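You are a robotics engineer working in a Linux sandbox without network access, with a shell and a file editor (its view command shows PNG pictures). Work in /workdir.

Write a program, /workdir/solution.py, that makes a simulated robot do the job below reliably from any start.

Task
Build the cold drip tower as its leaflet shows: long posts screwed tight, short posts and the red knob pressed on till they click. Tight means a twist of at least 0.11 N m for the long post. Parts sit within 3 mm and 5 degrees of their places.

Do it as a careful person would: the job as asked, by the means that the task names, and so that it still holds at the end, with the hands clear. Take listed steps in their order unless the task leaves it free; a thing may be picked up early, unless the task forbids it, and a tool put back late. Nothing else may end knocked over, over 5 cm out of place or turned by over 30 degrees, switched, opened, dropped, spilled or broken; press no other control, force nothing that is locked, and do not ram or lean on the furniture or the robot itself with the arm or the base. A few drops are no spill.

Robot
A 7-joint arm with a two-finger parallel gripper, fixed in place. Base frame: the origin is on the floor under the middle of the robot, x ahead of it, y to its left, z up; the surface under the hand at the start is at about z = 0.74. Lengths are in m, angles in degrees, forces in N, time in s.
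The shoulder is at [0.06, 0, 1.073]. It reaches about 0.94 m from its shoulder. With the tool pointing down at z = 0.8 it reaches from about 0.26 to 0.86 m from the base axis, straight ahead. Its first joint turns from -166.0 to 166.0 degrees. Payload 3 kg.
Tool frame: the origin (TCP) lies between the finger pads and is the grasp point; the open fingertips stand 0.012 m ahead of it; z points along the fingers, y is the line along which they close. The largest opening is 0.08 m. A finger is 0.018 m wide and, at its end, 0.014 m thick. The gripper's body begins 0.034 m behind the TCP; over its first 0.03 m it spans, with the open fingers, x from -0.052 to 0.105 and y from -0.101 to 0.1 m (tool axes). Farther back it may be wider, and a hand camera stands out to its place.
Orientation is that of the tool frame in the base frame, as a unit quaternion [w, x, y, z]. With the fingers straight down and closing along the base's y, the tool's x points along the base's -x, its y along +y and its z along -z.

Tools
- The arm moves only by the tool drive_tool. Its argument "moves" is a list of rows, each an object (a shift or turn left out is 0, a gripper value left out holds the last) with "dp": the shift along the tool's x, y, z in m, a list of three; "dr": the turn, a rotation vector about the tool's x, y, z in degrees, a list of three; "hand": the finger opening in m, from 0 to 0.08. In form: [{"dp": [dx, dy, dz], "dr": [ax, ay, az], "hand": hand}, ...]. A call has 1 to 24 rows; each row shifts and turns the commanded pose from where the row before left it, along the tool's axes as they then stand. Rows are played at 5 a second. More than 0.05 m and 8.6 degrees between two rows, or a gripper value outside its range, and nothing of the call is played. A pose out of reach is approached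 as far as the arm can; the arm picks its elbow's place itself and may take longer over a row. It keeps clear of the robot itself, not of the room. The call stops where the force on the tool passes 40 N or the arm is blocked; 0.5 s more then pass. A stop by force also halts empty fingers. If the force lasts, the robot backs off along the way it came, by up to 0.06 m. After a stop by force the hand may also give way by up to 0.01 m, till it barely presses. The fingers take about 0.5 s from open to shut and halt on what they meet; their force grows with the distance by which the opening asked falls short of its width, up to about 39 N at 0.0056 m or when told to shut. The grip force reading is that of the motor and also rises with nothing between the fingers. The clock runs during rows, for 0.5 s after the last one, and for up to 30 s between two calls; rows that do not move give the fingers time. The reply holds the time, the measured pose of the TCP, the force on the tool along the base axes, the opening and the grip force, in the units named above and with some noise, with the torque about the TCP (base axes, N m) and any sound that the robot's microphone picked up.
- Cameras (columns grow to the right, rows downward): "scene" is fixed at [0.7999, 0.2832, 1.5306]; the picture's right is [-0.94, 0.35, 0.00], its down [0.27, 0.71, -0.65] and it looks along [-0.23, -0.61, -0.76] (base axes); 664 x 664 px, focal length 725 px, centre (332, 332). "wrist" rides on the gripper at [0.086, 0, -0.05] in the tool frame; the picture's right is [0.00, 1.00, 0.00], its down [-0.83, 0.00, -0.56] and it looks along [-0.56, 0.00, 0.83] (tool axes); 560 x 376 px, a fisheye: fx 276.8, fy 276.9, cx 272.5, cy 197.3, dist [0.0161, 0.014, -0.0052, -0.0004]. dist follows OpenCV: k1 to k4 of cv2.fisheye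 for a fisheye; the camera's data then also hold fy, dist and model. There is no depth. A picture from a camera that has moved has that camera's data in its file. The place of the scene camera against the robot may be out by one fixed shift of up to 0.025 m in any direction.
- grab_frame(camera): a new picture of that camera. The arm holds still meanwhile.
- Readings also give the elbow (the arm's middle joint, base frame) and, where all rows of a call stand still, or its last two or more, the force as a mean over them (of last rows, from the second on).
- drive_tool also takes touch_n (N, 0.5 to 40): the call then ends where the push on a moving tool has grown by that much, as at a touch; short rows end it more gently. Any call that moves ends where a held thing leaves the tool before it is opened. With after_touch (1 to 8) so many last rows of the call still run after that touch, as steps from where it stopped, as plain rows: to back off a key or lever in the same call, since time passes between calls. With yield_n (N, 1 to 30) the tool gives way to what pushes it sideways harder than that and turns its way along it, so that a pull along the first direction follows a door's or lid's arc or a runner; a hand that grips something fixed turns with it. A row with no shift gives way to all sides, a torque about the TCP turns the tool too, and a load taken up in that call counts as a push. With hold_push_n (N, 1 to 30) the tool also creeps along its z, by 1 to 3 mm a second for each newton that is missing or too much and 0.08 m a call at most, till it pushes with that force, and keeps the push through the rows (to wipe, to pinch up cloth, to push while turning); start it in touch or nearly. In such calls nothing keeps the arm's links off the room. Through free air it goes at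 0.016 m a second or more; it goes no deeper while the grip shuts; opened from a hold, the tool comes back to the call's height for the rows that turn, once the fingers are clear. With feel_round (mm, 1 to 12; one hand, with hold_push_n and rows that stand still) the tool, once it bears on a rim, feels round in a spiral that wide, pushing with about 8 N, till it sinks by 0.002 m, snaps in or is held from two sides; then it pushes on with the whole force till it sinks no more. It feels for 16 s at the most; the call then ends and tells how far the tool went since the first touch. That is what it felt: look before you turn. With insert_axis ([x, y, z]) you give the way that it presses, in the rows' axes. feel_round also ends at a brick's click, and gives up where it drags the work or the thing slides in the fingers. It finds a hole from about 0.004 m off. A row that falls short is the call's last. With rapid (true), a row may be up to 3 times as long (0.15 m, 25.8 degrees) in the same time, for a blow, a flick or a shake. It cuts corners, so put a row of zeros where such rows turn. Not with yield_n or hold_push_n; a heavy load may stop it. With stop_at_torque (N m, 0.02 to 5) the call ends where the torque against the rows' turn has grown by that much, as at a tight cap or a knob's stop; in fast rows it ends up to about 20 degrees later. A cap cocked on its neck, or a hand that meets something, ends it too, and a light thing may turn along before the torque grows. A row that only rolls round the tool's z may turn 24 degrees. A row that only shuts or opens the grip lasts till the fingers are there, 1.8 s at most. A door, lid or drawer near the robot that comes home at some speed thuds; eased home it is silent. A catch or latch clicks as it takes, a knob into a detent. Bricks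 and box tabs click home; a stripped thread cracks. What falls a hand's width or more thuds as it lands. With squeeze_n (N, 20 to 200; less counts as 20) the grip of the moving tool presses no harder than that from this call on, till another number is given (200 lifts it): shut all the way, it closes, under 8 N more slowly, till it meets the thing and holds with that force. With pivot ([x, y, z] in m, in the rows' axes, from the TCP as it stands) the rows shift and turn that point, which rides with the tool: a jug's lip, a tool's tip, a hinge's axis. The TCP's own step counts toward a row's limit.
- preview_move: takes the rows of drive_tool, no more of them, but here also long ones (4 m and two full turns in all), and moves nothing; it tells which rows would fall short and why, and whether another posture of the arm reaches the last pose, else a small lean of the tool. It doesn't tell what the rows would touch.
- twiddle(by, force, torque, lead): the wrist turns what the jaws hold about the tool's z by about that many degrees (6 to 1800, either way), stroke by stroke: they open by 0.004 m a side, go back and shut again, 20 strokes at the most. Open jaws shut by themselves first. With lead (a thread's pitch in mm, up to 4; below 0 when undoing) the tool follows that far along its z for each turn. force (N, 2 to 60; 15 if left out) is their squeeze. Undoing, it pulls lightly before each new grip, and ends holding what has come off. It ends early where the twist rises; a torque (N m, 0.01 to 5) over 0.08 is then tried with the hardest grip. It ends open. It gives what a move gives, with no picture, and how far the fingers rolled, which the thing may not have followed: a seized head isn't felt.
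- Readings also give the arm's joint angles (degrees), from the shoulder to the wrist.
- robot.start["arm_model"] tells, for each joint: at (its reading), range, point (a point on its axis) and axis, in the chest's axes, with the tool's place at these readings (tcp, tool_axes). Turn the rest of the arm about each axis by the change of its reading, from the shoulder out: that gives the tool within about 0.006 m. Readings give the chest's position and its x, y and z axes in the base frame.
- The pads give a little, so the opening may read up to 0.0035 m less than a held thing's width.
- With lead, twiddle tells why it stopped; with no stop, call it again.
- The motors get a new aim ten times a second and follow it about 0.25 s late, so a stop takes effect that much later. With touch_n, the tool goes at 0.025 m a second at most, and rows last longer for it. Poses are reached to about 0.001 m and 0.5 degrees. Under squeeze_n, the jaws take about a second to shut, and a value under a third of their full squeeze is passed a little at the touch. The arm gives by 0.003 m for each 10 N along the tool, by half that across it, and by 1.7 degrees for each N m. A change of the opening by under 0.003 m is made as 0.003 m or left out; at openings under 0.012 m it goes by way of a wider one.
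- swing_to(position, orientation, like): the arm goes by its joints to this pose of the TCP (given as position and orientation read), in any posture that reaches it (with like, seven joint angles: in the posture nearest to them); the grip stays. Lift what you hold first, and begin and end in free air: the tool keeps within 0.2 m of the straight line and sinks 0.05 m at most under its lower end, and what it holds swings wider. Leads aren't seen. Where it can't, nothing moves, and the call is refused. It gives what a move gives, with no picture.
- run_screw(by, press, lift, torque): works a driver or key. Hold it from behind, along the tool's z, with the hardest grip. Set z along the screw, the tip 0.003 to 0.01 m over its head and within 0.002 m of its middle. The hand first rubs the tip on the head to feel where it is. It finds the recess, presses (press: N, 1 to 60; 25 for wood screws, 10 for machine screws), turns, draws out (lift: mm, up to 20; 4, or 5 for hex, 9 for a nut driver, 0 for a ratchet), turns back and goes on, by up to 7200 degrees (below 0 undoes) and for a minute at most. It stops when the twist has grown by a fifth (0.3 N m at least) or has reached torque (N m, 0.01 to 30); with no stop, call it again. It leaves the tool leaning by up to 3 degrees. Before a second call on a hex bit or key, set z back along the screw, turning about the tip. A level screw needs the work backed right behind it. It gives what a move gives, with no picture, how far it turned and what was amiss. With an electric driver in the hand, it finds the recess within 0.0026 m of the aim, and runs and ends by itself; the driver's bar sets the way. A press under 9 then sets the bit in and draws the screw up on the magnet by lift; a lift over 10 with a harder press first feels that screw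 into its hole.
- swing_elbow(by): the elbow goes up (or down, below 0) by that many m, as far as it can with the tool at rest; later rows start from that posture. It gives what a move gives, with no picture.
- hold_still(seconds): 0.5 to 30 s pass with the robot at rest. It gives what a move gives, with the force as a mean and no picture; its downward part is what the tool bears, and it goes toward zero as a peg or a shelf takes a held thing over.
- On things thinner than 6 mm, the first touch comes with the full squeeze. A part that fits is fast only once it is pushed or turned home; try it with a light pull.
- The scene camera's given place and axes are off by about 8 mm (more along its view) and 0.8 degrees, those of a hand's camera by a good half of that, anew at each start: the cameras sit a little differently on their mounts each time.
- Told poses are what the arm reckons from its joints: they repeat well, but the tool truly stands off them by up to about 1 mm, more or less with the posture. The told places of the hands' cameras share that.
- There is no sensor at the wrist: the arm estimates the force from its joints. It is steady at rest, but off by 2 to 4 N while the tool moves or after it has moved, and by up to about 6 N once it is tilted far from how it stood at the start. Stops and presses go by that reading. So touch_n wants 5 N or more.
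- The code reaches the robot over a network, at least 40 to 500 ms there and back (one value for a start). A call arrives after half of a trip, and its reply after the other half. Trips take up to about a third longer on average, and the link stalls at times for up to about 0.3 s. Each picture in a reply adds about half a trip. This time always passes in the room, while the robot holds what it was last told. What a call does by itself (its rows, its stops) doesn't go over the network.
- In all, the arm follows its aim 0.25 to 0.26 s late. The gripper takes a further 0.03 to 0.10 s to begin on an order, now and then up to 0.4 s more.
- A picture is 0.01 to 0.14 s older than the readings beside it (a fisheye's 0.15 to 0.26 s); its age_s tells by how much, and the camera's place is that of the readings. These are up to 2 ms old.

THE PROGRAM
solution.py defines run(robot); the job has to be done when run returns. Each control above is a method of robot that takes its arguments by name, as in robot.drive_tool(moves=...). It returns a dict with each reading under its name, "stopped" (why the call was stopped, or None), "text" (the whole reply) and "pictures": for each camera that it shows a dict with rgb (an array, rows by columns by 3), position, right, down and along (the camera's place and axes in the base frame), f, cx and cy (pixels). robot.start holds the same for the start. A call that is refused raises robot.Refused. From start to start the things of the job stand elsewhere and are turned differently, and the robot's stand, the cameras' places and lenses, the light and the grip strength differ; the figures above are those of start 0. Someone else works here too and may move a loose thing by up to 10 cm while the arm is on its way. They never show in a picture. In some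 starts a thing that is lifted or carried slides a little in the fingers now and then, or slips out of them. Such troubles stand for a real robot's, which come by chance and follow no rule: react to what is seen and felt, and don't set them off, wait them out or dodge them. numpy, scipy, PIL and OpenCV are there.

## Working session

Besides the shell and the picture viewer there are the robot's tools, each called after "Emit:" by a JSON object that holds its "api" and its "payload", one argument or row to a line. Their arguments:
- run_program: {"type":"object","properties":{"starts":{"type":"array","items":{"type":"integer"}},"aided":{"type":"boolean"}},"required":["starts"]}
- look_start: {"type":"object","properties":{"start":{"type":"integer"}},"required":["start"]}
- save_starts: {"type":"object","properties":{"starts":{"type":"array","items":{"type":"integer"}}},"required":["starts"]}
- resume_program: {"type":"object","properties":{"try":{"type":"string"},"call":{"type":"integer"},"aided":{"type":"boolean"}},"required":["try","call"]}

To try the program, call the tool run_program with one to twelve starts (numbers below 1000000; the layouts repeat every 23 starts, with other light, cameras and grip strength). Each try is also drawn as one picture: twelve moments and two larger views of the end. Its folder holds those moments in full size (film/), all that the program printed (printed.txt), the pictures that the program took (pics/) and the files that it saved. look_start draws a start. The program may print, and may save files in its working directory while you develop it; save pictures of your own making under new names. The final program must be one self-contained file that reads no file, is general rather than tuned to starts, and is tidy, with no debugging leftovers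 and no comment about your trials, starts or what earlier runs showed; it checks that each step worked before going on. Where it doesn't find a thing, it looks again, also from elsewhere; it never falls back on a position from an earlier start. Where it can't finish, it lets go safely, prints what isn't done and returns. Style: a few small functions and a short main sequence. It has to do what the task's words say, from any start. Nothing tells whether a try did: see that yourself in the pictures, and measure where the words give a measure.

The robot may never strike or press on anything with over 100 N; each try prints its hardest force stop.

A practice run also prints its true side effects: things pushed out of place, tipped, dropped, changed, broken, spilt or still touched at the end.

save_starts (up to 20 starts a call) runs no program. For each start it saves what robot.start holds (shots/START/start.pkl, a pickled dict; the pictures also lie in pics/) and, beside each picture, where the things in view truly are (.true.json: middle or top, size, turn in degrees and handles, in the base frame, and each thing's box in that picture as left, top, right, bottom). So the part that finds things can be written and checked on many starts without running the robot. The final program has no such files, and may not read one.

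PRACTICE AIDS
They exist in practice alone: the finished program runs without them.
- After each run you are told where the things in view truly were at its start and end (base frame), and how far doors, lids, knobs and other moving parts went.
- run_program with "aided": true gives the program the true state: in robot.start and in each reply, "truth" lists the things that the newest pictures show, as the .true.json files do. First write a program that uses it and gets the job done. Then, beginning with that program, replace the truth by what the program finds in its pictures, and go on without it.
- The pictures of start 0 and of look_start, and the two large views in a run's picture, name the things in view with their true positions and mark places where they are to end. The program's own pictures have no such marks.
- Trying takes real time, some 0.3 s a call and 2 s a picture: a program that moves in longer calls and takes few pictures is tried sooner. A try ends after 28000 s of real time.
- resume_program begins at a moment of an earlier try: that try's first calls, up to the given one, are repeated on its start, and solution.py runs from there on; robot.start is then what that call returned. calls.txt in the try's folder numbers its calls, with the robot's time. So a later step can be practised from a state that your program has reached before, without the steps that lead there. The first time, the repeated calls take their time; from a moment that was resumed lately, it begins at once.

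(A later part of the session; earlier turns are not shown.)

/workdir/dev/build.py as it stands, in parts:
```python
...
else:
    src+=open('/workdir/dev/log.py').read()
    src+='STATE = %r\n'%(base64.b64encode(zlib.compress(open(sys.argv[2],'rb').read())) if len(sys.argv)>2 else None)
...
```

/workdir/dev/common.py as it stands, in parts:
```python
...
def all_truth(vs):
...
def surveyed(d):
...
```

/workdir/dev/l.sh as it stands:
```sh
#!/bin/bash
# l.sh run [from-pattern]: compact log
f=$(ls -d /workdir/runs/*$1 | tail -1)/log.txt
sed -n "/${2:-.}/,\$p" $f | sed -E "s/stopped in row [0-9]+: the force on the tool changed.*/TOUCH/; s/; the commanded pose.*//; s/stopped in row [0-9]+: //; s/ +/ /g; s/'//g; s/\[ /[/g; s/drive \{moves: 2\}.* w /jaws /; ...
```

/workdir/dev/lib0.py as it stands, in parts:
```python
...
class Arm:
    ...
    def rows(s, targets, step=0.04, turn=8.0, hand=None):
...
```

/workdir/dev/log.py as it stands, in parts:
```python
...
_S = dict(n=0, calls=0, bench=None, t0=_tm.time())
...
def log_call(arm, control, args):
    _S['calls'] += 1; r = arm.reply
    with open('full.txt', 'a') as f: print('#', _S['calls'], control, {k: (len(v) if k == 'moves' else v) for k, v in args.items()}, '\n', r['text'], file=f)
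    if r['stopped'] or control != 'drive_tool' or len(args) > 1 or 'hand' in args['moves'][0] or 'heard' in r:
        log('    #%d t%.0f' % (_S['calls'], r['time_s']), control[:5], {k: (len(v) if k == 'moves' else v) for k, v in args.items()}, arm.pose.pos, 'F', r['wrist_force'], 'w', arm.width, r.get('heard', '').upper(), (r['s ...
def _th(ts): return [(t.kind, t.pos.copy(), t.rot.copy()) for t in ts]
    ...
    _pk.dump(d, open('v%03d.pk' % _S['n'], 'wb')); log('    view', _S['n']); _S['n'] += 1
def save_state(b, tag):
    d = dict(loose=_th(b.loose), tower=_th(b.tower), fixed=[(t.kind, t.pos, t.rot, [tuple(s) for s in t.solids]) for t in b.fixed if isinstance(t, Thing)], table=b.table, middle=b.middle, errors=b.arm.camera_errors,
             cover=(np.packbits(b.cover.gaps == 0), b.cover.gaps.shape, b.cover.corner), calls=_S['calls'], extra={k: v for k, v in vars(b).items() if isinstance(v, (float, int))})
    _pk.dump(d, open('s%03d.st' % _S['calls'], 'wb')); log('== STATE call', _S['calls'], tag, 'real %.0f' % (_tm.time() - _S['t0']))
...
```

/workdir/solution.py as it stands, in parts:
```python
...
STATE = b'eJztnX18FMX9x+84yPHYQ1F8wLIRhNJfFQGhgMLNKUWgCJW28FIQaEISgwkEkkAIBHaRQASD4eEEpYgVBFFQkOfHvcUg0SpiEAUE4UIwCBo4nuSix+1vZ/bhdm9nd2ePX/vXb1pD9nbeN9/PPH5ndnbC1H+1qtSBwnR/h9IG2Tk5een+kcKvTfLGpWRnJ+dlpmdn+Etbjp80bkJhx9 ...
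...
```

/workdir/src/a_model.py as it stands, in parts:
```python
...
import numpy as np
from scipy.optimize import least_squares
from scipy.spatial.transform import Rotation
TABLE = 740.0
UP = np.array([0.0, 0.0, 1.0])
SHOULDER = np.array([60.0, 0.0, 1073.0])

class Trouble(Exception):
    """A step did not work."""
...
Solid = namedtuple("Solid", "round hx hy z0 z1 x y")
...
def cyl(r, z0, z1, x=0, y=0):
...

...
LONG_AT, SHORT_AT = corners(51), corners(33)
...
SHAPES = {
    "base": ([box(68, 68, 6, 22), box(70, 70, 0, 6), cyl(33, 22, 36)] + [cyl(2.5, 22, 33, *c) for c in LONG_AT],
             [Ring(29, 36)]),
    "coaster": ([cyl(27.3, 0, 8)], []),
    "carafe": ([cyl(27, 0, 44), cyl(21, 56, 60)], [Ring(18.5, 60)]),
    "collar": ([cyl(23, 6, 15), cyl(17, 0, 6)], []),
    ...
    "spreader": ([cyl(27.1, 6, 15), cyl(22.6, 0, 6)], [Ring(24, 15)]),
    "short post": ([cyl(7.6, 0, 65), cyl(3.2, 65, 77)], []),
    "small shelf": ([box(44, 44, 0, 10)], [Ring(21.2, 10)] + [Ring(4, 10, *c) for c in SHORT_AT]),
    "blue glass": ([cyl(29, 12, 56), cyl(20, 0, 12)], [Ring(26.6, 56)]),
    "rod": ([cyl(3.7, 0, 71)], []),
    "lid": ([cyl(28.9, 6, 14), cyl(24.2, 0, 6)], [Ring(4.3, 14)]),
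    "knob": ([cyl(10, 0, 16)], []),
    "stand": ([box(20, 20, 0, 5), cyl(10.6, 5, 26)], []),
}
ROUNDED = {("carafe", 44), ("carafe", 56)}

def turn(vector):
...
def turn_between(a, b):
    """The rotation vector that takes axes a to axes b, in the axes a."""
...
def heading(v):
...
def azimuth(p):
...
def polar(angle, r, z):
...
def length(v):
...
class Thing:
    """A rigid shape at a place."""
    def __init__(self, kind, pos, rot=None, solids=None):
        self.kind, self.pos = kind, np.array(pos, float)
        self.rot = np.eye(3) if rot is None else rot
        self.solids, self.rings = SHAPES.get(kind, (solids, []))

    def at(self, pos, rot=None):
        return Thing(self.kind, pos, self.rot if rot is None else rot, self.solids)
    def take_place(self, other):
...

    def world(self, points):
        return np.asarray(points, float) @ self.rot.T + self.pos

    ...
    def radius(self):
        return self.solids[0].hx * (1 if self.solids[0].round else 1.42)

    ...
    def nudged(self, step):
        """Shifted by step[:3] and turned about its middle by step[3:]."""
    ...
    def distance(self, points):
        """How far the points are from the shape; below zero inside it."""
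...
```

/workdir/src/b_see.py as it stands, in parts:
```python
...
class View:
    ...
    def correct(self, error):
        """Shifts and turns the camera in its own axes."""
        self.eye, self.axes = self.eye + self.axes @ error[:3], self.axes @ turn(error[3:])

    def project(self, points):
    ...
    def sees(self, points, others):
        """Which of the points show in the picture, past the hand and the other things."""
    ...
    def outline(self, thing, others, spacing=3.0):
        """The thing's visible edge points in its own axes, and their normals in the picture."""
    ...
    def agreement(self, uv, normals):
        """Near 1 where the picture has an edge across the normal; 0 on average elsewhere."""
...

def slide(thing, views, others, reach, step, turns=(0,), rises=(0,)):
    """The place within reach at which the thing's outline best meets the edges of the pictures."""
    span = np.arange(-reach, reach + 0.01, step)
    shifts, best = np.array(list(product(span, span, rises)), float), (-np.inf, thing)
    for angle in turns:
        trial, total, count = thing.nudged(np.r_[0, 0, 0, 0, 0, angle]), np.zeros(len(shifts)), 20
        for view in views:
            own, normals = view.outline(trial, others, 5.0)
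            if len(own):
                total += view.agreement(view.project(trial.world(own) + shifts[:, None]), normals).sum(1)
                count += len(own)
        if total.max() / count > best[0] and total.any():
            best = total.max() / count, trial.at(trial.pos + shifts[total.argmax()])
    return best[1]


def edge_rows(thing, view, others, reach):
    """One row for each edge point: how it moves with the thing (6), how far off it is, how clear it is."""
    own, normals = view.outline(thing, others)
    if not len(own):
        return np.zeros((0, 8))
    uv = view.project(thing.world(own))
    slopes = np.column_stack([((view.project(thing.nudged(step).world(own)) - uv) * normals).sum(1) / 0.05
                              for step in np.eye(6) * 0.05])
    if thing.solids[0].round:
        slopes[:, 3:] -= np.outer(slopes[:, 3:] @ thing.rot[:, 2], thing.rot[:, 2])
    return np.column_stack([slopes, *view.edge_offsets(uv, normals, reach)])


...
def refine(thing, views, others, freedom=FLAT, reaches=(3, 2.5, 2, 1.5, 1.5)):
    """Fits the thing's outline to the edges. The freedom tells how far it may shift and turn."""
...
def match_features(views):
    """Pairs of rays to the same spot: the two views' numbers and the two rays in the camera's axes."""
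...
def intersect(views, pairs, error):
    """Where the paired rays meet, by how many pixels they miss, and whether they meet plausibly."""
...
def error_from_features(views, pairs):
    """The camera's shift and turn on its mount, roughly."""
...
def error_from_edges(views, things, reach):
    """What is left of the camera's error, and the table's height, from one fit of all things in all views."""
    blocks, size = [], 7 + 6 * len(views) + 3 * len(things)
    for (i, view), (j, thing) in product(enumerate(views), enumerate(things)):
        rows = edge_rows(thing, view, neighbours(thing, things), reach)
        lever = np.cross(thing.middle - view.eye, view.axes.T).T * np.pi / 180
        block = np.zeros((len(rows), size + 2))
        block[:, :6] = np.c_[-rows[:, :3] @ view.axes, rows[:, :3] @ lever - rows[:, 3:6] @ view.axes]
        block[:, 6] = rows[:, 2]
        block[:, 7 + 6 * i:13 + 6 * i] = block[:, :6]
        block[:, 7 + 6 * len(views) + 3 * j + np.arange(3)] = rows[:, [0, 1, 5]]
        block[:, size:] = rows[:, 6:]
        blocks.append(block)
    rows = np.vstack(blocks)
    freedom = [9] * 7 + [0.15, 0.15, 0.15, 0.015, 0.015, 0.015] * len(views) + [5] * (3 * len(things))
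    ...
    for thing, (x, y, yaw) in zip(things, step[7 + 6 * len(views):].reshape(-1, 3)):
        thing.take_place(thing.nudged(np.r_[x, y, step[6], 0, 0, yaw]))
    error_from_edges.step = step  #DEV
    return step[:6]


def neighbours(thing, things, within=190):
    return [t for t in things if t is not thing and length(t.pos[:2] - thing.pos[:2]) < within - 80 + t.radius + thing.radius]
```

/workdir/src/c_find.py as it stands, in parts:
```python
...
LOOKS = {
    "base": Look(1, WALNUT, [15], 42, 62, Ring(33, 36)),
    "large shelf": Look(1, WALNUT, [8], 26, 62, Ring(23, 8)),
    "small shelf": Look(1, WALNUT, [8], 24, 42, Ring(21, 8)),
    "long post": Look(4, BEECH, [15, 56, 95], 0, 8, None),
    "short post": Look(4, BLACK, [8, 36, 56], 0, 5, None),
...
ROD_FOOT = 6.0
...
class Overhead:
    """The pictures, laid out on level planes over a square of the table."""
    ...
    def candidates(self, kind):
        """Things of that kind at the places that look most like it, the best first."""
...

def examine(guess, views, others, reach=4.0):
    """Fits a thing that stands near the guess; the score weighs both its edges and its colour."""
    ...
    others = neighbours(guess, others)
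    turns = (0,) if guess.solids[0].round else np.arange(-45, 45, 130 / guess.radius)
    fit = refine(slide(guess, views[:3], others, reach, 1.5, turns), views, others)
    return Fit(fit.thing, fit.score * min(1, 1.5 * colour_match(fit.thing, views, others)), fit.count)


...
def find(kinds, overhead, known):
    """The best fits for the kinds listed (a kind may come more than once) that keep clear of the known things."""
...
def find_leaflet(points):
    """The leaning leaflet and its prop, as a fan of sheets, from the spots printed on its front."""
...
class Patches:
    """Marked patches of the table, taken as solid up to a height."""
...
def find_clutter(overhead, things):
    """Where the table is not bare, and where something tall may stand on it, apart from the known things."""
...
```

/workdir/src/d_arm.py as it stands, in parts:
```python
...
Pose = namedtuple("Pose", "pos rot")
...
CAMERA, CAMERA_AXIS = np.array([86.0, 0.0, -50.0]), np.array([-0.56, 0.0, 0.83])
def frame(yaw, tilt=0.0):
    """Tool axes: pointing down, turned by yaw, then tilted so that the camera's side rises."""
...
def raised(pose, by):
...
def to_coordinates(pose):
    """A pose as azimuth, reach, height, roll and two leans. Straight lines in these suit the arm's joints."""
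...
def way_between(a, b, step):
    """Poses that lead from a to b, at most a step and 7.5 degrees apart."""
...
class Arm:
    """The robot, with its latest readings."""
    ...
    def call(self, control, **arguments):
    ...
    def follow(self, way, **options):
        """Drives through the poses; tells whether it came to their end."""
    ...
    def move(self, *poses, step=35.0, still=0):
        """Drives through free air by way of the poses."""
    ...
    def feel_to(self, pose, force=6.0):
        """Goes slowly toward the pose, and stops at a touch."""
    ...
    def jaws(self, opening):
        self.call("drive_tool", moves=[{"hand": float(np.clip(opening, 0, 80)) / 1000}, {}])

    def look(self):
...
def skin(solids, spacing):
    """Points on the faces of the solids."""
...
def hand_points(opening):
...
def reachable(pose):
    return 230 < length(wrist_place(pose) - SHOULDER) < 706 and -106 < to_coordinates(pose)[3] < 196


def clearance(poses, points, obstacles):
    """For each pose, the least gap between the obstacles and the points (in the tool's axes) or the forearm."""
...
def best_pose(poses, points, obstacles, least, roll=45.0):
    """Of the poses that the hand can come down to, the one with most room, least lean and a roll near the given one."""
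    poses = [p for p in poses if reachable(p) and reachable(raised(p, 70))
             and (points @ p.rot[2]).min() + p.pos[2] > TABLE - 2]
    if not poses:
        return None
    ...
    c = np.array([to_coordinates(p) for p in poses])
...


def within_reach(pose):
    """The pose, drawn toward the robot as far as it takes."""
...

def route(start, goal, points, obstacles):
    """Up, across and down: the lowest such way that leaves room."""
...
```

View /tmp/a.jpg

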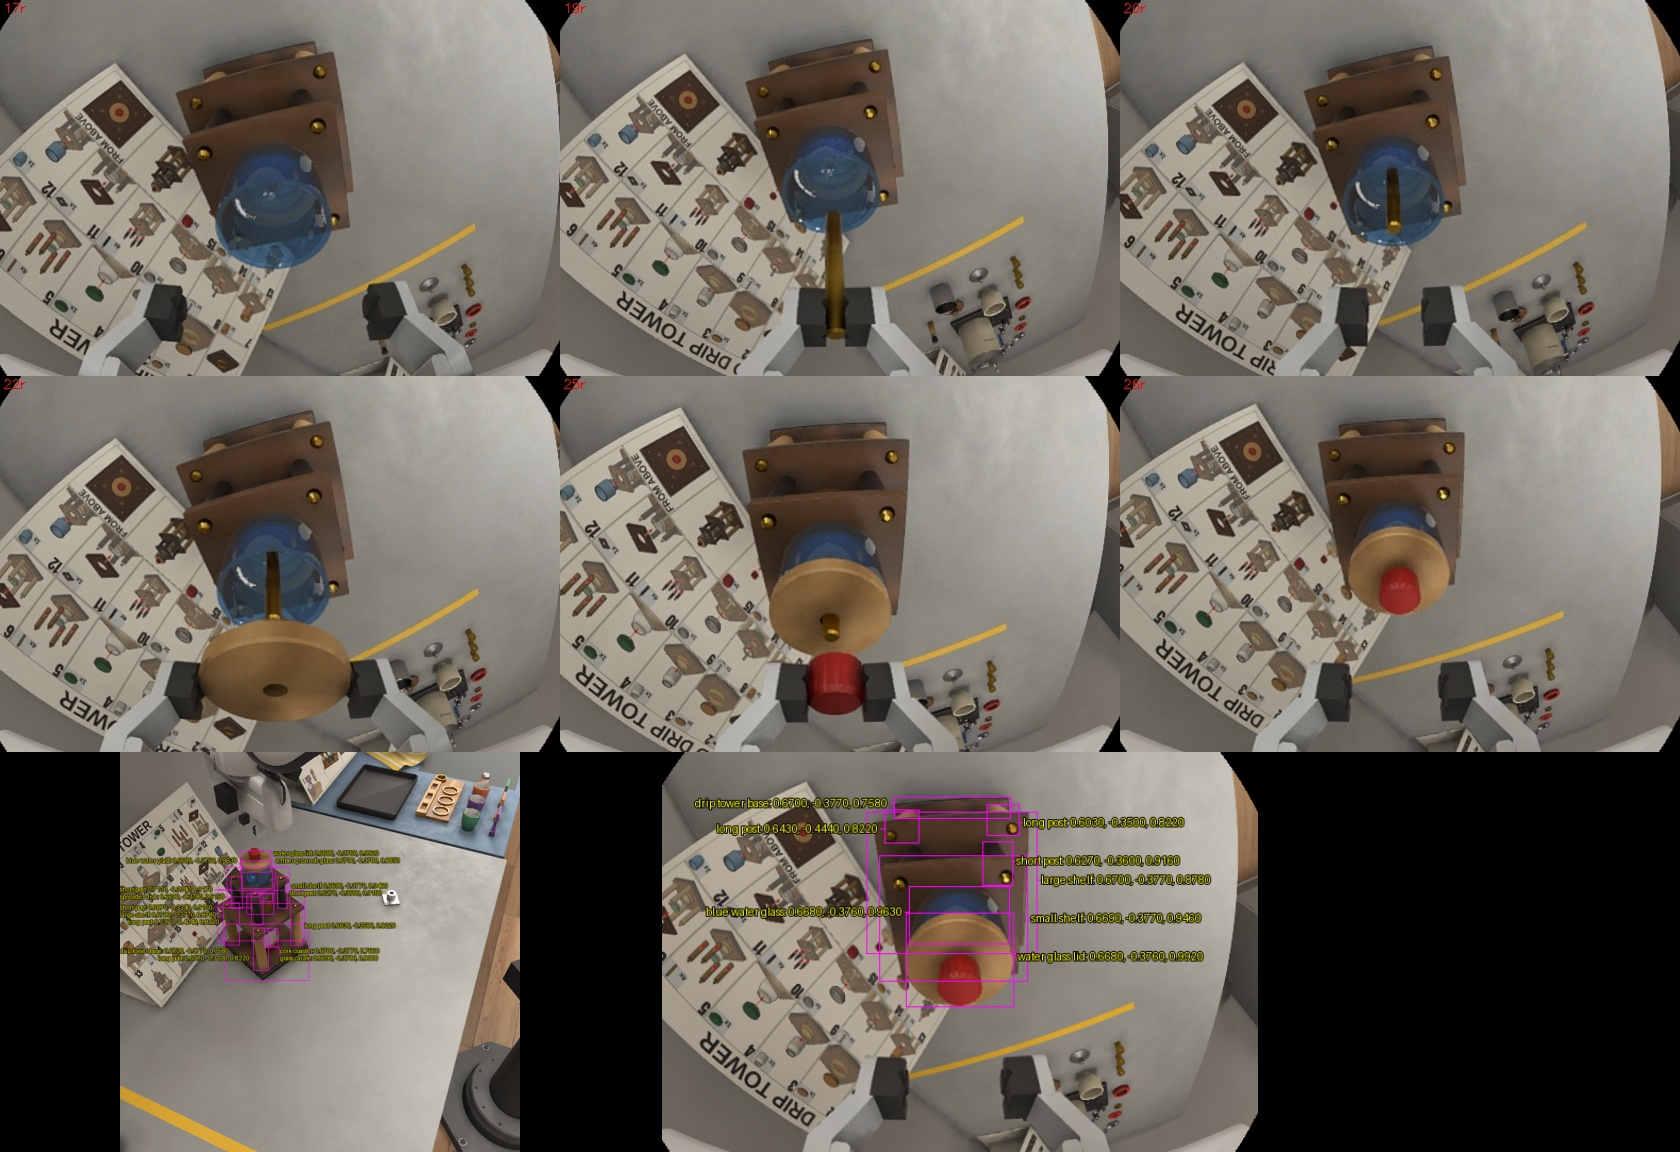

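```bash
cd /workdir
python - <<'EOF'
s=open('src/a_model.py').read()
s=s.replace("[cyl(7.6, 0, 65), cyl(3.2, 65, 77)]","[cyl(7.6, 0, 64), cyl(3.2, 64, 77)]").replace("[cyl(29, 12, 56), cyl(20, 0, 12)]","[cyl(29, 16, 56), cyl(20, 0, 16)]")
s=s.replace('"rod": ([cyl(3.7, 0, 71)], [])','"rod": ([cyl(3.6, 4, 71), cyl(1.5, 0, 4)], [])').replace('"knob": ([cyl(10, 0, 16)], [])','"knob": ([cyl(10, 0, 14), cyl(8.5, 14, 16)], [])')
s=s.replace('("carafe", 56)}','("carafe", 56), ("rod", 4), ("knob", 14)}')
open('src/a_model.py','w').write(s)

s=open('src/b_see.py').read()
s=s.replace('''        """Shifts and turns the camera in its own axes."""
        self.eye, self.axes = self.eye + self.axes @ error[:3], self.axes @ turn(error[3:])''','''        """Shifts and turns the camera in its own axes; a seventh number raises it."""
        self.eye, self.axes = self.eye + self.axes @ error[:3] + UP * sum(error[6:]), self.axes @ turn(error[3:6])''')
s=s.replace("np.r_[x, y, step[6], 0, 0, yaw]","np.r_[x, y, 0, 0, 0, yaw]").replace("block[:, 6] = rows[:, 2]","block[:, 6] = -rows[:, 2]").replace("    error_from_edges.step = step  #DEV\n    return step[:6]","    return step[:7]")
s=s.replace("What is left of the camera's error, and the table's height, from","What is left of the camera's error, from")
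a=s.index("def slide("); b=s.index("def edge_rows")
s=s[:a]+'''def lattice(reach, step, *axes):
    """Shifts up to the reach along each of the axes."""
    span = np.arange(-(reach // step), reach // step + 1) * step
    return np.array(list(product(span, repeat=len(axes)))) @ axes


def slide(guesses, views, others, shifts):
    """Of the guesses, each with any of the shifts, the one whose outline best meets the edges of the pictures."""
    best = -np.inf, guesses[0]
    for guess in guesses:
        total, count = np.zeros(len(shifts)), 20
        for view in views:
            own, normals = view.outline(guess, others, 5.0)
            if len(own):
                total += view.agreement(view.project(guess.world(own) + shifts[:, None]), normals).sum(1)
                count += len(own)
        if total.max() / count > best[0] and total.any():
            best = total.max() / count, guess.at(guess.pos + shifts[total.argmax()])
    return best[1]


'''+s[b:]
s=s.replace('''def neighbours(thing, things, within=190):
    return [t for t in things if t is not thing and length(t.pos[:2] - thing.pos[:2]) < within - 80 + t.radius + thing.radius]''','''def neighbours(thing, things):
    return [t for t in things if t is not thing and length(t.pos[:2] - thing.pos[:2]) < 110 + t.radius + thing.radius]''')
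open('src/b_see.py','w').write(s)

s=open('src/c_find.py').read()
s=s.replace('''    turns = (0,) if guess.solids[0].round else np.arange(-45, 45, 130 / guess.radius)
    fit = refine(slide(guess, views[:3], others, reach, 1.5, turns), views, others)''','''    turns = lattice(0 if guess.round else swing, 130 / guess.radius, UP)
    guesses = [guess.nudged(np.r_[0, 0, 0, spin]) for spin in turns]
    fit = refine(slide(guesses, views[:3], others, lattice(reach, 1.2, *LEVEL)), views, others)''').replace("others, reach=4.0):","others, reach=4, swing=45):")
open('src/c_find.py','w').write(s)
s=open('src/a_model.py').read()
s=s.replace("UP = np.array([0.0, 0.0, 1.0])\n","LEVEL, UP = np.eye(3)[:2], np.eye(3)[2]\n")
s=s.replace("        self.solids, self.rings = SHAPES.get(kind, (solids, []))\n","        self.solids, self.rings = SHAPES.get(kind, (solids, []))\n        self.round = self.solids[0].round\n").replace("1 if self.solids[0].round else","1 if self.round else")
s=s.replace('''    def world(self''','''    def moved_with(self, old, new):
        """Carried along by something that goes from the old place to the new one."""
        spin = new.rot @ old.rot.T
        return self.at(new.pos + spin @ (self.pos - old.pos), spin @ self.rot)

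    def world(self''')
open('src/a_model.py','w').write(s)

s=open('src/d_arm.py').read()
a=s.index("def route(")
s=s[:a]+'''def route(start, goal, points, obstacles, floor):
    """A way from start to goal that keeps above the floor and rises over what stands between them."""
    across = [start] + way_between(start, goal, 25)
    heights = np.r_[start.pos[2], [min(start.pos[2], goal.pos[2])] * (len(across) - 2), goal.pos[2]].clip(floor)

    def lifted(i):
        return within_reach(raised(across[i], heights[i] - across[i].pos[2]))

    tight = np.arange(1, len(across) - 1)
    while len(tight) and heights.max() < TABLE + 450:
        tight = tight[clearance([lifted(i) for i in tight], points, obstacles) < 22]
        heights[tight] += 15
    heights = maximum_filter1d(heights, 3)
    heights = np.minimum(np.maximum.accumulate(heights), np.maximum.accumulate(heights[::-1])[::-1])
    return [lifted(i) for i in range(len(across))] + [goal]
'''
s=s.replace('''        self.call("drive_tool", moves=[{"hand": float(np.clip(opening, 0, 80)) / 1000}, {}])''','''        self.call("drive_tool", moves=[{"hand": float(np.clip(opening, 0, 80)) / 1000}, {}], squeeze_n=60)''')
s=s.replace("< 706 and","< 709 and").replace("> 704:","> 709:").replace("reachable(raised(p, 70))","reachable(raised(p, 60))")
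open('src/d_arm.py','w').write(s)
s=open('src/a_model.py').read()
s=s.replace("from scipy.optimize","from scipy.ndimage import maximum_filter1d\nfrom scipy.optimize")
open('src/a_model.py','w').write(s)
EOF
sed -i 's/thing.solids\[0\].round/thing.round/' src/b_see.py
cat > src/e_job.py <<'EOF'


# ---------------------------------------------------------------- the work place

# Survey poses: azimuth from the middle of the work, reach, height, roll and tilt.
SURVEY = [(-33, 490, 1000, 0, 15), (0, 520, 1000, 0, 15), (30, 530, 1000, 0, 15), (15, 620, 980, 90, 0),
          (30, 700, 1000, 180, 34), (10, 680, 980, 180, 34), (-10, 680, 980, 180, 34), (-30, 700, 1000, 180, 34),
          (-14, 580, 980, 90, 0)]
SURE = 0.2
ORIGIN = Pose(np.zeros(3), np.eye(3))


class Bench:
    """What stands where, and what the hand holds."""

    def __init__(self, robot):
        self.arm = Arm(robot)
        self.loose, self.tower, self.fixed = [], [], []
        self.held = self.grip = self.cover = self.middle = None
        _S["bench"] = self  #DEV

    def others(self, part=None):
        return [t for t in self.loose + self.tower if t is not part and t is not self.held]

    def obstacles(self, part=None):
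        return self.others(part) + self.fixed

    def carried(self):
        """Where the held part is."""
        return self.grip.moved_with(ORIGIN, self.arm.pose)

    def tool_for(self, place):
        """The tool pose that brings the held part to the place."""
        rot = place.rot @ self.grip.rot.T
        return Pose(place.pos - rot @ self.grip.pos, rot)

    def travel(self, goal):
        points, floor = hand_points(self.arm.width), TABLE + 160
        if self.held:
            points, floor = np.vstack([points, self.grip.world(skin(self.grip.solids, 9))]), TABLE
        self.arm.move(*route(self.arm.pose, goal, points, self.obstacles(), floor), still=3)
        if abs(self.arm.reply["joint angles"][2]) > 25:
            self.arm.call("swing_elbow", by=0.3)
            self.arm.move(goal, still=2)


def sweep(bench, aside=0):
    """Pictures of the whole table."""
    views = []
    for angle, r, z, roll, tilt in SURVEY:
        angle += bench.middle + aside
        pose = Pose(polar(angle, r, z), frame(angle + roll, tilt))
        while clearance([pose], hand_points(80), bench.obstacles())[0] < 20:
            pose = within_reach(raised(pose, 20))
        bench.travel(pose)
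        views.append(bench.arm.look())
    return views


def look_around(bench, spot, distance, rolls):
    """Pictures of a spot from several sides."""
    views = []
    for roll in rolls:
        axes = [frame(azimuth(spot) + roll + more, tilt) for more in (-30, -15, 0, 15, 30) for tilt in (0, 17, 34, 50)]
        poses = [Pose(spot - rot @ (CAMERA + distance * CAMERA_AXIS), rot) for rot in axes]
        pose = best_pose(poses, hand_points(bench.arm.width), bench.obstacles(), 15, roll)
        if pose:
            bench.travel(pose)
            views.append(bench.arm.look())
    return views


def correct_camera(arm, views, error):
    arm.camera_errors.append(error)
    for view in views:
        view.correct(error)


def find_parts(bench, views):
    """All the parts, and the pictures laid out over the table. Looks again from elsewhere if some are missing."""
    kinds = [kind for kind, look in LOOKS.items() for _ in range(look.count)]
    for aside in (-12, 12, None):
        overhead = Overhead(views, polar(bench.middle, 600, 0), 620)
        fits = find(kinds, overhead, [])
        log("found", [(f.thing.kind, round(f.score, 2)) for f in fits[-4:]])  #DEV
        missing = Counter(kinds) - Counter(fit.thing.kind for fit in fits if fit.score > 0.6 * SURE)
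        if not missing:
            return [fit.thing for fit in fits], overhead
        if aside:
            views += sweep(bench, aside)
    raise Trouble(f"not to be seen: {', '.join(missing)}")


def survey(bench):
    """Looks over the table, learns how the camera sits, and finds the parts and what is in the way."""
    scene = bench.arm.robot.start["pictures"]["scene"]
    eye, along = np.array(scene["position"]) * 1000, np.array(scene["along"])
    bench.middle = azimuth(eye + along * (TABLE - eye[2]) / along[2])
    views = sweep(bench)
    pairs = match_features(views)
    correct_camera(bench.arm, views, error_from_features(views, pairs))
    points, miss, sound = intersect(views, pairs, np.zeros(6))
    bench.fixed = find_leaflet(points[sound & (abs(miss) < 0.6) & (points[:, 2] > TABLE + 15)])
    parts, overhead = find_parts(bench, views)
    base, rod = first_of("base", parts), first_of("rod", parts)
    parts.append(examine(Thing("stand", rod.pos - UP * ROD_FOOT), views, parts, 2).thing)
    bench.tower, bench.loose = [base], [part for part in parts if part is not base]
    bench.cover, clutter = find_clutter(overhead, parts)
    bench.fixed.append(clutter)
    views += look_around(bench, base.middle, 170, (150, 45, -60))
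    for reach in (4, 3, 2, 1.5, 1.5):
        correct_camera(bench.arm, views, error_from_edges(views, parts, reach))
    log("camera", np.sum(bench.arm.camera_errors[1:], 0))  #DEV


def first_of(kind, things):
    return next(thing for thing in things if thing.kind == kind)


def notice_moves(bench, view):
    """Follows loose parts that are no longer where they were, as far as the picture shows them."""
    for part in bench.others():
        others = bench.others(part)
        if part in bench.tower or part.kind in ("rod", "stand") or length(part.middle - view.eye) > 330:
            continue
        if view.sees(part.world(skin(part.solids, 20)), others).all() and examine(part, [view], others, 4, 3).score < SURE / 2:
            for fit in find([part.kind], Overhead([view], part.pos, 140), others):
                log("  NOTICED", part.kind, fit.score, fit.thing.pos - part.pos)  #DEV
                if fit.score > 1.5 * SURE:
                    part.take_place(fit.thing)


def find_again(bench, part):
    """Looks for a part that has gone: first near its last place, then all over the table."""
    bench.arm.jaws(80)
    spot = np.r_[part.pos[:2], TABLE]
    views = look_around(bench, spot, 280, (0, 90, 170))
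    for reach in (200, 700):
        fits = find([part.kind], Overhead(views, spot, reach), bench.others(part))
        log("  AGAIN", part.kind, [(round(f.score, 2), f.thing.pos, round(f.thing.lean)) for f in fits])  #DEV
        if fits and fits[0].score > SURE:
            return part.take_place(fits[0].thing)
        if reach < 700:
            views += sweep(bench)
    raise Trouble(f"the {part.kind} is not to be seen")


# ---------------------------------------------------------------- taking and putting down

# Where each kind is held: the height of the grasp point above its foot, and its width there.
GRIPS = {
    "coaster": (15.5, 54.6), "carafe": (42, 54), "collar": (18, 46), "long post": (97, 22),
    "large shelf": (14.5, 43.6), "amber glass": (48, 54.2), "filter": (45, 7.8), "spreader": (19.5, 54.2),
    "short post": (58, 15.2), "small shelf": (14.5, 24.8), "blue glass": (48, 58), "rod": (66, 7.2),
    "lid": (19.5, 57.8), "knob": (15, 20),
}
TILTS = (0, 10, 20, 30, 40, 48)


def grasp_poses(part, tilts):
    """Tool poses that hold a standing part. A shelf is held between its hole and an edge."""
    height, width = GRIPS[part.kind]
    if part.round:
        spots = [(part.pos, azimuth(part.pos) + roll) for roll in range(-105, 196, 15)]
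    else:
        out = [0, part.solids[0].hx - width / 2, 0]
        spots = [(part.world(turn(UP * side) @ out), heading(part.rot[:, 0]) + side + flip)
                 for side in (0, 90, 180, 270) for flip in (0, 180)]
    return [Pose(spot + UP * max(height, 2 + abs(frame(0, tilt)[2]) @ [9, 0, 12]), frame(yaw, tilt))
            for (spot, yaw), tilt in product(spots, tilts)]


def opening_for(part):
    return min(80, GRIPS[part.kind][1] + 22)


def choose_grasp(part, obstacles, least=3):
    """The best pose to take the part in: with the hand upright if there is room for that."""
    points = hand_points(opening_for(part))
    return (best_pose(grasp_poses(part, TILTS[:1]), points, obstacles, max(least, 5))
            or best_pose(grasp_poses(part, TILTS), points, obstacles, least))


def hover_over(bench, part):
    """Brings the open hand over the part, wherever that now is; gives the pose to take it in."""
    for _ in range(4):
        pose = choose_grasp(part, bench.obstacles(part))
        if pose is None:
            raise Trouble(f"the hand cannot get at the {part.kind}")
        log("take", part.kind, to_coordinates(pose), best_pose.gap)  #DEV
        bench.travel(raised(pose, 60))
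        bench.arm.jaws(opening_for(part))
        view = bench.arm.look()
        fit, before = examine(part, [view], bench.others(part), 8, 6), part.at(part.pos)
        log("  seen", fit.score, fit.thing.pos - part.pos)  #DEV
        notice_moves(bench, view)
        if fit.score > SURE:
            hand = view.hand.at(*pose).moved_with(before, fit.thing)
            part.take_place(fit.thing)
            if clearance([hand], hand_points(opening_for(part)), bench.obstacles(part))[0] > 0:
                return Pose(hand.pos, hand.rot)
        elif length(part.pos - before.pos) < 1:
            find_again(bench, part)
    raise Trouble(f"the {part.kind} does not stay where it was seen")


def take(bench, part):
    """Grips the part and lifts it."""
    arm, pose = bench.arm, hover_over(bench, part)
    arm.move(raised(pose, max(25, part.world(UP * part.height)[2] + 18 - pose.pos[2])), step=20)
    came = arm.follow(way_between(arm.pose, pose, 5.0) + [pose] * 2, touch_n=7)
    fit = examine(part, [arm.look()], bench.others(part), 3, 2)
    log("  at", arm.pose.pos - pose.pos, fit.score, (fit.thing.pos - part.pos) @ pose.rot)  #DEV
    if came and fit.score > SURE / 4:
        arm.jaws(0)
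    if abs(arm.width - GRIPS[part.kind][1] + 1) > 4:
        raise Trouble(f"the {part.kind} did not come between the fingers")
    bench.held, bench.grip = part, part.moved_with(arm.pose, ORIGIN)
    arm.move(raised(arm.pose, 45), step=15)


def check_grip(bench):
    if abs(bench.arm.width - GRIPS[bench.held.kind][1] + 1) > 5:
        raise Trouble(f"the {bench.held.kind} has slipped from the fingers")


def measure_grip(bench, view):
    """Finds in the picture how the held part sits between the fingers; it may have slid or swung."""
    check_grip(bench)
    held, tool = bench.carried(), bench.arm.pose
    near = refine(held, [view], [], (3, 3, 0.3, 1, 1, 3), (7, 5, 4, 3, 2, 2))
    swung = [held.moved_with(tool, Pose(tool.pos, tool.rot @ turn([0, a, 0]))) for a in range(-24, 25, 3)]
    shifts = lattice(14, 1.0, tool.rot[:, 0], tool.rot[:, 2]) + tool.rot[:, 1] * ((near.thing.pos - held.pos) @ tool.rot[:, 1])
    far = refine(slide(swung, [view], [], shifts), [view], [], (3,) * 6, (4, 3, 2, 2))
    old = bench.grip  #DEV
    if far.score > near.score + 0.1:
        bench.grip = far.thing.moved_with(tool, ORIGIN)
        log("  SLID", bench.grip.rot @ turn_between(old.rot, bench.grip.rot))  #DEV
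    else:
        bench.grip = held.at(near.thing.pos, held.rot if held.round else near.thing.rot).moved_with(tool, ORIGIN)
    log("  grip", near.score, far.score, bench.grip.pos - old.pos)  #DEV


def bring(bench, place, above, carrier=None):
    """Carries the held part to above the place, turned as suits the hand; gives the place so turned."""
    places = [place.at(place.pos, place.rot @ turn(UP * angle)) for angle in range(0, 360, 15 if place.round else 90)]
    pose = best_pose([bench.tool_for(p) for p in places], hand_points(bench.arm.width + 10), bench.obstacles(carrier), 0)
    if pose is None:
        raise Trouble(f"the hand cannot bring the {place.kind} to its place")
    log("bring", to_coordinates(pose), best_pose.gap)  #DEV
    bench.travel(raised(pose, above))
    return place.at(place.pos, pose.rot @ bench.grip.rot)


def let_go(bench):
    """Opens the fingers a little and draws the hand up."""
    arm = bench.arm
    bench.held.take_place(bench.carried())
    arm.jaws(13 if bench.held.kind == "filter" else GRIPS[bench.held.kind][1] + 12)
    bench.held = None
    arm.move(raised(arm.pose, 24), step=8)
    arm.move(within_reach(raised(arm.pose, 36)), step=20, still=3)


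def free_spot(bench, part):
    """A bare place on the table where the hand has room, even once the tower stands."""
    spots = np.array([polar(bench.middle + a, r, TABLE + 10) for a in range(-50, 51, 2) for r in range(430, 750, 15)])
    base = bench.tower[0].pos
    behind = np.linspace(base, polar(azimuth(base), 900, TABLE), 6)[:, None]
    room = np.min([bench.cover.distance(spots) + 20, length(spots - behind).min(0) - 130]
                  + [t.distance(spots) for t in bench.obstacles(part)], 0) - part.radius
    merit = np.minimum(room, 60) - 0.04 * length(spots - part.pos)
    return np.r_[spots[merit.argmax(), :2], TABLE]


def set_down(bench):
    """Stands the held part on a free spot of the table."""
    arm, part = bench.arm, bench.held
    place = bring(bench, Thing(part.kind, free_spot(bench, part)), 25)
    measure_grip(bench, arm.look())
    arm.move(raised(bench.tool_for(place), 12), step=5)
    arm.feel_to(raised(bench.tool_for(place), -8))
    log("  down", bench.carried().pos - place.pos)  #DEV
    let_go(bench)
    fit = examine(place, [arm.look()], bench.others(part), 8, 6)
    log("  set", fit.score, fit.thing.pos - place.pos)  #DEV
    part.take_place(fit.thing)
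    if fit.score < SURE:
        find_again(bench, part)
EOF
cat > src/f_build.py <<'EOF'


# ---------------------------------------------------------------- the tower

# The leaflet's steps: the part, what it goes on, where on that, and how far it goes in.
Step = namedtuple("Step", "kind carrier offset depth")
STEPS = [
    Step("coaster", "base", (0, 0, 22), 14),
    Step("carafe", "base", (0, 0, 30), 6),
    Step("collar", "carafe", (0, 0, 54), 6),
    *[Step("long post", "base", (x, y, 22), 11) for x, y in LONG_AT],
    Step("large shelf", "base", (0, 0, 127), 14),
    Step("amber glass", "large shelf", (0, 0, -10), 20),
    Step("filter", "amber glass", (0, 0, 4), 52),
    Step("spreader", "amber glass", (0, 0, 50), 6),
    *[Step("short post", "large shelf", (x, y, 10), 11) for x, y in SHORT_AT],
    Step("small shelf", "large shelf", (0, 0, 74), 14),
    Step("blue glass", "small shelf", (0, 0, -6), 16),
    Step("rod", "blue glass", (0, 0, 3), 53),
    Step("lid", "blue glass", (0, 0, 50), 24),
    Step("knob", "rod", (0, 0, 63), 8),
]
# How far above its place a part may still be once it is in: a thread or a snap holds it up, or the ring stops the fingers.
SLACK = {"coaster": 12.3, "long post": 6.5, "short post": 5, "knob": 4.5}


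def place_of(step, tower):
    return Thing(step.kind, first_of(step.carrier, tower).world(step.offset), tower[0].rot)


def follow_tower(bench, view):
    """Brings the tower's place up to date from its topmost board; tells whether the picture shows it there."""
    board = [part for part in bench.tower if not part.round][-1]
    others = bench.others(board) + ([bench.carried()] if bench.held else [])
    fit = refine(board, [view], neighbours(board, others), (2, 2, 0.01, 0.01, 0.01, 1), (4, 3, 2, 2))
    wide = examine(board, [view], others, 9, 9)
    fit = wide if wide.score > fit.score + 0.05 else fit
    log("  tower", fit.score, fit.thing.pos[:2] - board.pos[:2], turn_between(board.rot, fit.thing.rot)[2])  #DEV
    if fit.score > 1.5 * SURE:
        shift_tower(bench, board.at(board.pos), fit.thing)
    return fit.score > 1.5 * SURE


def shift_tower(bench, old, new):
    for part in bench.tower:
        part.take_place(part.moved_with(old, new))


def find_tower(bench):
    """Looks for the tower from several sides."""
    base = bench.tower[0]
    views = look_around(bench, base.pos, 300 + bench.tower[-1].pos[2] - TABLE, (-45, 45, 135))
    overhead = Overhead(views, base.pos, 200)
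    fit = max((examine(guess, views, bench.others(base), 9) for guess in [base] + overhead.candidates("base")[:3]),
              key=lambda f: f.score)
    log("  TOWER AGAIN", fit.score, fit.thing.pos - base.pos)  #DEV
    if fit.score < SURE:
        raise Trouble("the base is not to be seen")
    spin = (turn_between(base.rot, fit.thing.rot)[2] + 45) % 90 - 45
    shift_tower(bench, base.at(base.pos), Pose(fit.thing.pos, base.rot @ turn(UP * spin)))


def fetch(bench, kind):
    """Takes a part of that kind with the hand upright; what can only be had aslant is first moved to a free spot."""
    def awkward(part):
        pose = choose_grasp(part, bench.obstacles(part))
        return pose is None, -length(part.pos[:2] - bench.tower[0].pos[:2]) if pose is None else pose.rot[2, 2]

    part = min((part for part in bench.loose if part.kind == kind), key=awkward)
    for _ in range(3):
        take(bench, part)
        if bench.grip.lean > 177:
            return
        set_down(bench)
    raise Trouble(f"the {kind} cannot be taken upright")


def aim(bench, step):
    """Holds the part over its place and measures both in one picture; gives the place."""
    carrier = first_of(step.carrier, bench.tower)
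    place = bring(bench, place_of(step, bench.tower), step.depth + 20, carrier)
    view, before = bench.arm.look(), carrier.at(carrier.pos)
    measure_grip(bench, view)
    if bench.grip.lean < (177 if step.kind in FASTEN else 168):
        raise Trouble(f"the {step.kind} hangs askew in the fingers")
    if not follow_tower(bench, view):
        raise Trouble("the tower is not where it was")
    if carrier.round:
        others = bench.others(carrier) + [bench.carried()]
        fit = refine(carrier, [view], others, (0.3, 0.3, 0.01, 0.01, 0.01, 0.01), (3, 2, 2))
        log("  carrier", fit.score, fit.thing.pos[:2] - carrier.pos[:2])  #DEV
        carrier.take_place(fit.thing)
    return place.moved_with(before, carrier)


def insert(bench, step, place):
    """Lowers the held part into its place, and feels round if it lands on an edge."""
    arm, slack = bench.arm, SLACK.get(step.kind, 3.3)
    arm.move(raised(bench.tool_for(place), step.depth + 8), step=4)
    arm.feel_to(Pose(arm.pose.pos + place.pos - bench.carried().pos - UP * 8, arm.pose.rot))
    log("  down", bench.carried().pos - place.pos)  #DEV
    if bench.carried().pos[2] - place.pos[2] > slack:
        arm.follow([arm.pose] * 5, hold_push_n=8, feel_round=4)
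        log("  FELT", bench.carried().pos - place.pos)  #DEV
    check_grip(bench)
    off = bench.carried().pos - place.pos
    if off[2] > slack or length(off[:2]) > 6:
        raise Trouble(f"the {step.kind} does not go into its place")


def screw_tight(arm):
    for _ in range(4):
        arm.call("twiddle", by=1440, force=15, torque=0.16, lead=1.0)
        log("  rolled", arm.reply.get("fingers rolled"))  #DEV
        if "torque asked" in (arm.reply["stopped"] or ""):
            return
    raise Trouble("the long post does not come tight")


def press_home(arm):
    for force in (28, 36):
        arm.feel_to(raised(arm.pose, -force), force)
        if any(sound in arm.reply.get("heard", "") for sound in ("snap", "click")):
            return
    raise Trouble("no click was heard")


FASTEN = {"long post": screw_tight, "short post": press_home, "knob": press_home}


def confirm(bench, step, part):
    """Checks in a picture that the part sits in its place, and counts it to the tower."""
    view, carrier = bench.arm.look(), first_of(step.carrier, bench.tower)
    part.take_place(place_of(step, bench.tower))
    follow_tower(bench, view)
    place = place_of(step, bench.tower)
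    others = [other for other in bench.others(part) if other is not carrier]
    fit = refine(place, [view], others, (1, 1, 0.3, 0.5, 0.5, 1), (4, 3, 2, 2))
    log("  placed", fit.score, fit.thing.middle - place.middle, fit.thing.lean)  #DEV
    part.take_place(place)
    if step.kind not in FASTEN and (fit.score < SURE or length(fit.thing.middle - place.middle) > 4 or fit.thing.lean > 5):
        log("  DOUBT")  #DEV
    bench.loose.remove(part)
    bench.tower.append(part)


def recover(bench):
    """After a mishap: stands a part that is still held on the table, or finds the one that fell."""
    arm, part = bench.arm, bench.held
    if part and abs(arm.width - GRIPS[part.kind][1] + 1) <= 5:
        arm.move(within_reach(raised(arm.pose, 70)), step=10)
        set_down(bench)
        find_tower(bench)
    elif part:
        let_go(bench)
        find_again(bench, part)
    else:
        arm.jaws(max(30, arm.width + 8))
        arm.move(within_reach(raised(arm.pose, 70)), step=15)


def mount(bench, step):
    """One step of the leaflet, tried afresh after a mishap."""
    for tries_left in range(5, -1, -1):
        try:
            fetch(bench, step.kind)
            part = bench.held
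            insert(bench, step, aim(bench, step))
            if step.kind in FASTEN:
                FASTEN[step.kind](bench.arm)
            let_go(bench)
            return confirm(bench, step, part)
        except Trouble as trouble:
            log("  TROUBLE", trouble)  #DEV
            if not tries_left:
                raise
            print(f"Once more, as {trouble}.")
            recover(bench)


def clear_way(bench):
    """Moves aside the parts that the hand could not get at once the tower has grown."""
    tower = bench.tower[:1]
    for step in STEPS:
        tower.append(place_of(step, tower))
    order = [part.kind for part in tower] + ["stand"]
    for part in sorted(bench.loose, key=lambda p: -p.height):
        if part.kind not in GRIPS:
            continue
        built = tower[:order.index(part.kind) + LOOKS[part.kind].count - 1]
        waiting = [other for other in bench.loose if order.index(other.kind) > order.index(part.kind)]
        if not choose_grasp(part, built + waiting + bench.fixed, 8) and choose_grasp(part, bench.obstacles(part)):
            log("CLEAR", part.kind)  #DEV
            take(bench, part)
            set_down(bench)


def run(robot):
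    bench, done = Bench(robot), 0
    try:
        if STATE:  #DEV
            load_state(bench, STATE); done = len(bench.tower) - 1  #DEV
        if not STATE:  #DEV
            survey(bench)
        for step in STEPS[done:]:
            save_state(bench, step.kind)  #DEV
            if step.kind in ("coaster", "large shelf"):
                clear_way(bench)
            mount(bench, step)
            done += 1
        print("The tower is built.")
    except Trouble as trouble:
        print(f"Stopped, as {trouble}. Not done: {', '.join(step.kind for step in STEPS[done:])}.")
    save_state(bench, "end")  #DEV
EOF
python - <<'EOF'
s=open('/workdir/dev/log.py').read()
a=s.index("def save_state")
s=s[:a]+'''def _pp(c): return (np.packbits(c.gaps == 0), c.gaps.shape, c.corner, c.top)
def _up(d):
    bits, shape, corner, top = d; c = Patches.__new__(Patches)
    c.gaps = cv2.distanceTransform(1 - np.unpackbits(bits)[:shape[0] * shape[1]].reshape(shape), cv2.DIST_L2, 5) * 2.5; c.corner, c.top = corner, top
    return c
def save_state(b, tag):
    if b.cover is None: return
    d = dict(loose=_th(b.loose), tower=_th(b.tower), fixed=[(t.kind, t.pos, t.rot, [tuple(s) for s in t.solids]) for t in b.fixed[:-1]], middle=b.middle, errors=b.arm.camera_errors,
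             cover=_pp(b.cover), clutter=_pp(b.fixed[-1]), calls=_S['calls'])
    _pk.dump(d, open('s%03d.st' % _S['calls'], 'wb')); log('== STATE call', _S['calls'], tag, 'real %.0f' % (_tm.time() - _S['t0']))
def load_state(b, blob):
    import base64, zlib
    d = _pk.loads(zlib.decompress(base64.b64decode(blob))) if isinstance(blob, bytes) else blob
    b.loose, b.tower = [Thing(*t) for t in d['loose']], [Thing(*t) for t in d['tower']]
    b.fixed = [Thing(k, p, r, [Solid(*s) for s in ss]) for k, p, r, ss in d['fixed']] + [_up(d['clutter'])]
    b.middle, b.arm.camera_errors, b.cover = d['middle'], d['errors'], _up(d['cover'])
    _S['calls'] = d['calls']
'''
s=s.replace("    _S['calls'] += 1; r = arm.reply\n","    _S['calls'] += 1; r = arm.reply; args = {k: v for k, v in args.items() if k != 'squeeze_n'}\n")
open('/workdir/dev/log.py','w').write(s)
EOF
cat > dev/t7.py <<'EOF'
"""offline: detection + grasp feasibility on the saved surveys"""
from common import *
log=lambda *a:None
for d in sys.argv[1:]:
    vs,pairs=surveyed(d); T=all_truth(vs); t0=time.time()
    o=Overhead(vs,polar(azimuth(vs[1].hand.pos),600,0),620)
    F=find([k for k,l in LOOKS.items() for _ in range(l.count)],o,[]); parts=[f.thing for f in F]
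    bad=[t.kind for t in T if min(length(t.pos-p.pos) for p in parts if p.kind==t.kind)>5]
    P,miss,ok=intersect(vs,pairs,np.zeros(6)); fixed=find_leaflet(P[ok&(abs(miss)<0.6)&(P[:,2]>TABLE+15)])
    parts.append(examine(Thing("stand",first_of('rod',parts).pos-UP*ROD_FOOT),vs,parts,2).thing)
    cover,clutter=find_clutter(o,parts); t1=time.time()
    tower=[first_of('base',parts)]; loose=[p for p in parts if p is not tower[0]]
    for s in STEPS: tower.append(place_of(s,tower))
    order=[p.kind for p in tower]+['stand']; out=[]
    def desc(p,O,least):
        g=choose_grasp(p,O,least); return 'X' if g is None else '%d/%d'%(np.degrees(np.arccos(-g.rot[2,2]*.99999)),best_pose.gap)
    for p in loose[:-1]:
        built=tower[:order.index(p.kind)+LOOKS[p.kind].count-1]; wait=[q for q in loose if order.index(q.kind)>order.index(p.kind)]
        a=desc(p,built+wait+fixed+[clutter],8)
        if not a.startswith('0/'): out.append(f"{p.kind} {a}"+(f" now {desc(p,[q for q in parts if q is not p]+fixed+[clutter],3)} noclut {desc(p,built+wait+fixed,8)}" if a=='X' else ''))
    print(d[-11:],'%.0f %.0f'%(t1-t0,time.time()-t1),bad,[(f.thing.kind,round(f.score,2)) for f in F[-2:]],'; '.join(out))
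EOF
export OMP_NUM_THREADS=1; (python dev/t7.py runs/007_start{23,25,28,30,35,37} > /tmp/o1 &  python dev/t7.py runs/007_start{41,43} runs/006_* > /tmp/o2; wait); cat /tmp/o1 /tmp/o2
```

```text
007_start23 13 2 [] [('rod', 0.45), ('carafe', 0.2)] small shelf 30/14; filter 10/15; long post X now 0/5 noclut 0/16; spreader X now 10/4 noclut X; carafe 10/19
007_start25 11 1 [] [('amber glass', 0.39), ('carafe', 0.16)] small shelf X now 20/5 noclut X; long post 10/30; spreader X now X noclut 30/21; amber glass X now X noclut 40/39
007_start28 11 2 [] [('amber glass', 0.46), ('carafe', 0.2)] small shelf 30/16; filter X now 0/7 noclut 0/13; short post 48/16; coaster X now X noclut X; long post 10/19; long post 30/12
007_start30 12 1 [] [('spreader', 0.35), ('carafe', 0.21)] lid 10/40; long post X now 0/7 noclut 0/15; spreader X now X noclut X; carafe 20/17
007_start35 11 1 [] [('spreader', 0.42), ('carafe', 0.22)] small shelf X now 0/4 noclut X; blue glass 10/18; spreader X now X noclut X
007_start37 13 3 [] [('amber glass', 0.47), ('carafe', 0.27)] short post 30/18; short post 48/10; knob X now 0/5 noclut 40/15; long post X now 48/5 noclut X; collar 20/20
007_start41 14 3 [] [('long post', 0.43), ('carafe', 0.25)] knob X now 0/12 noclut 48/14; long post X now 10/6 noclut 10/20; long post X now 10/5 noclut 0/46; long post 20/16; long post X now X noclut X
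007_start43 11 2 [] [('amber glass', 0.42), ('carafe', 0.19)] short post 20/11; filter 10/22; knob X now X noclut X; lid X now X noclut X; blue glass 10/16; amber glass X now X noclut 48/10
/006_start1 13 1 [] [('blue glass', 0.45), ('carafe', 0.27)] small shelf X now 0/31 noclut 20/15; lid 10/19; long post 10/50; spreader X now 30/9 noclut 20/17; blue glass X now X noclut 48/29
/006_start6 12 1 [] [('spreader', 0.47), ('carafe', 0.25)] small shelf X now 10/6 noclut 10/11; short post 48/16; long post 10/55; long post 10/34; spreader X now X noclut 30/29
/006_start9 13 1 [] [('spreader', 0.41), ('carafe', 0.2)] lid 20/42; long post 10/65
```

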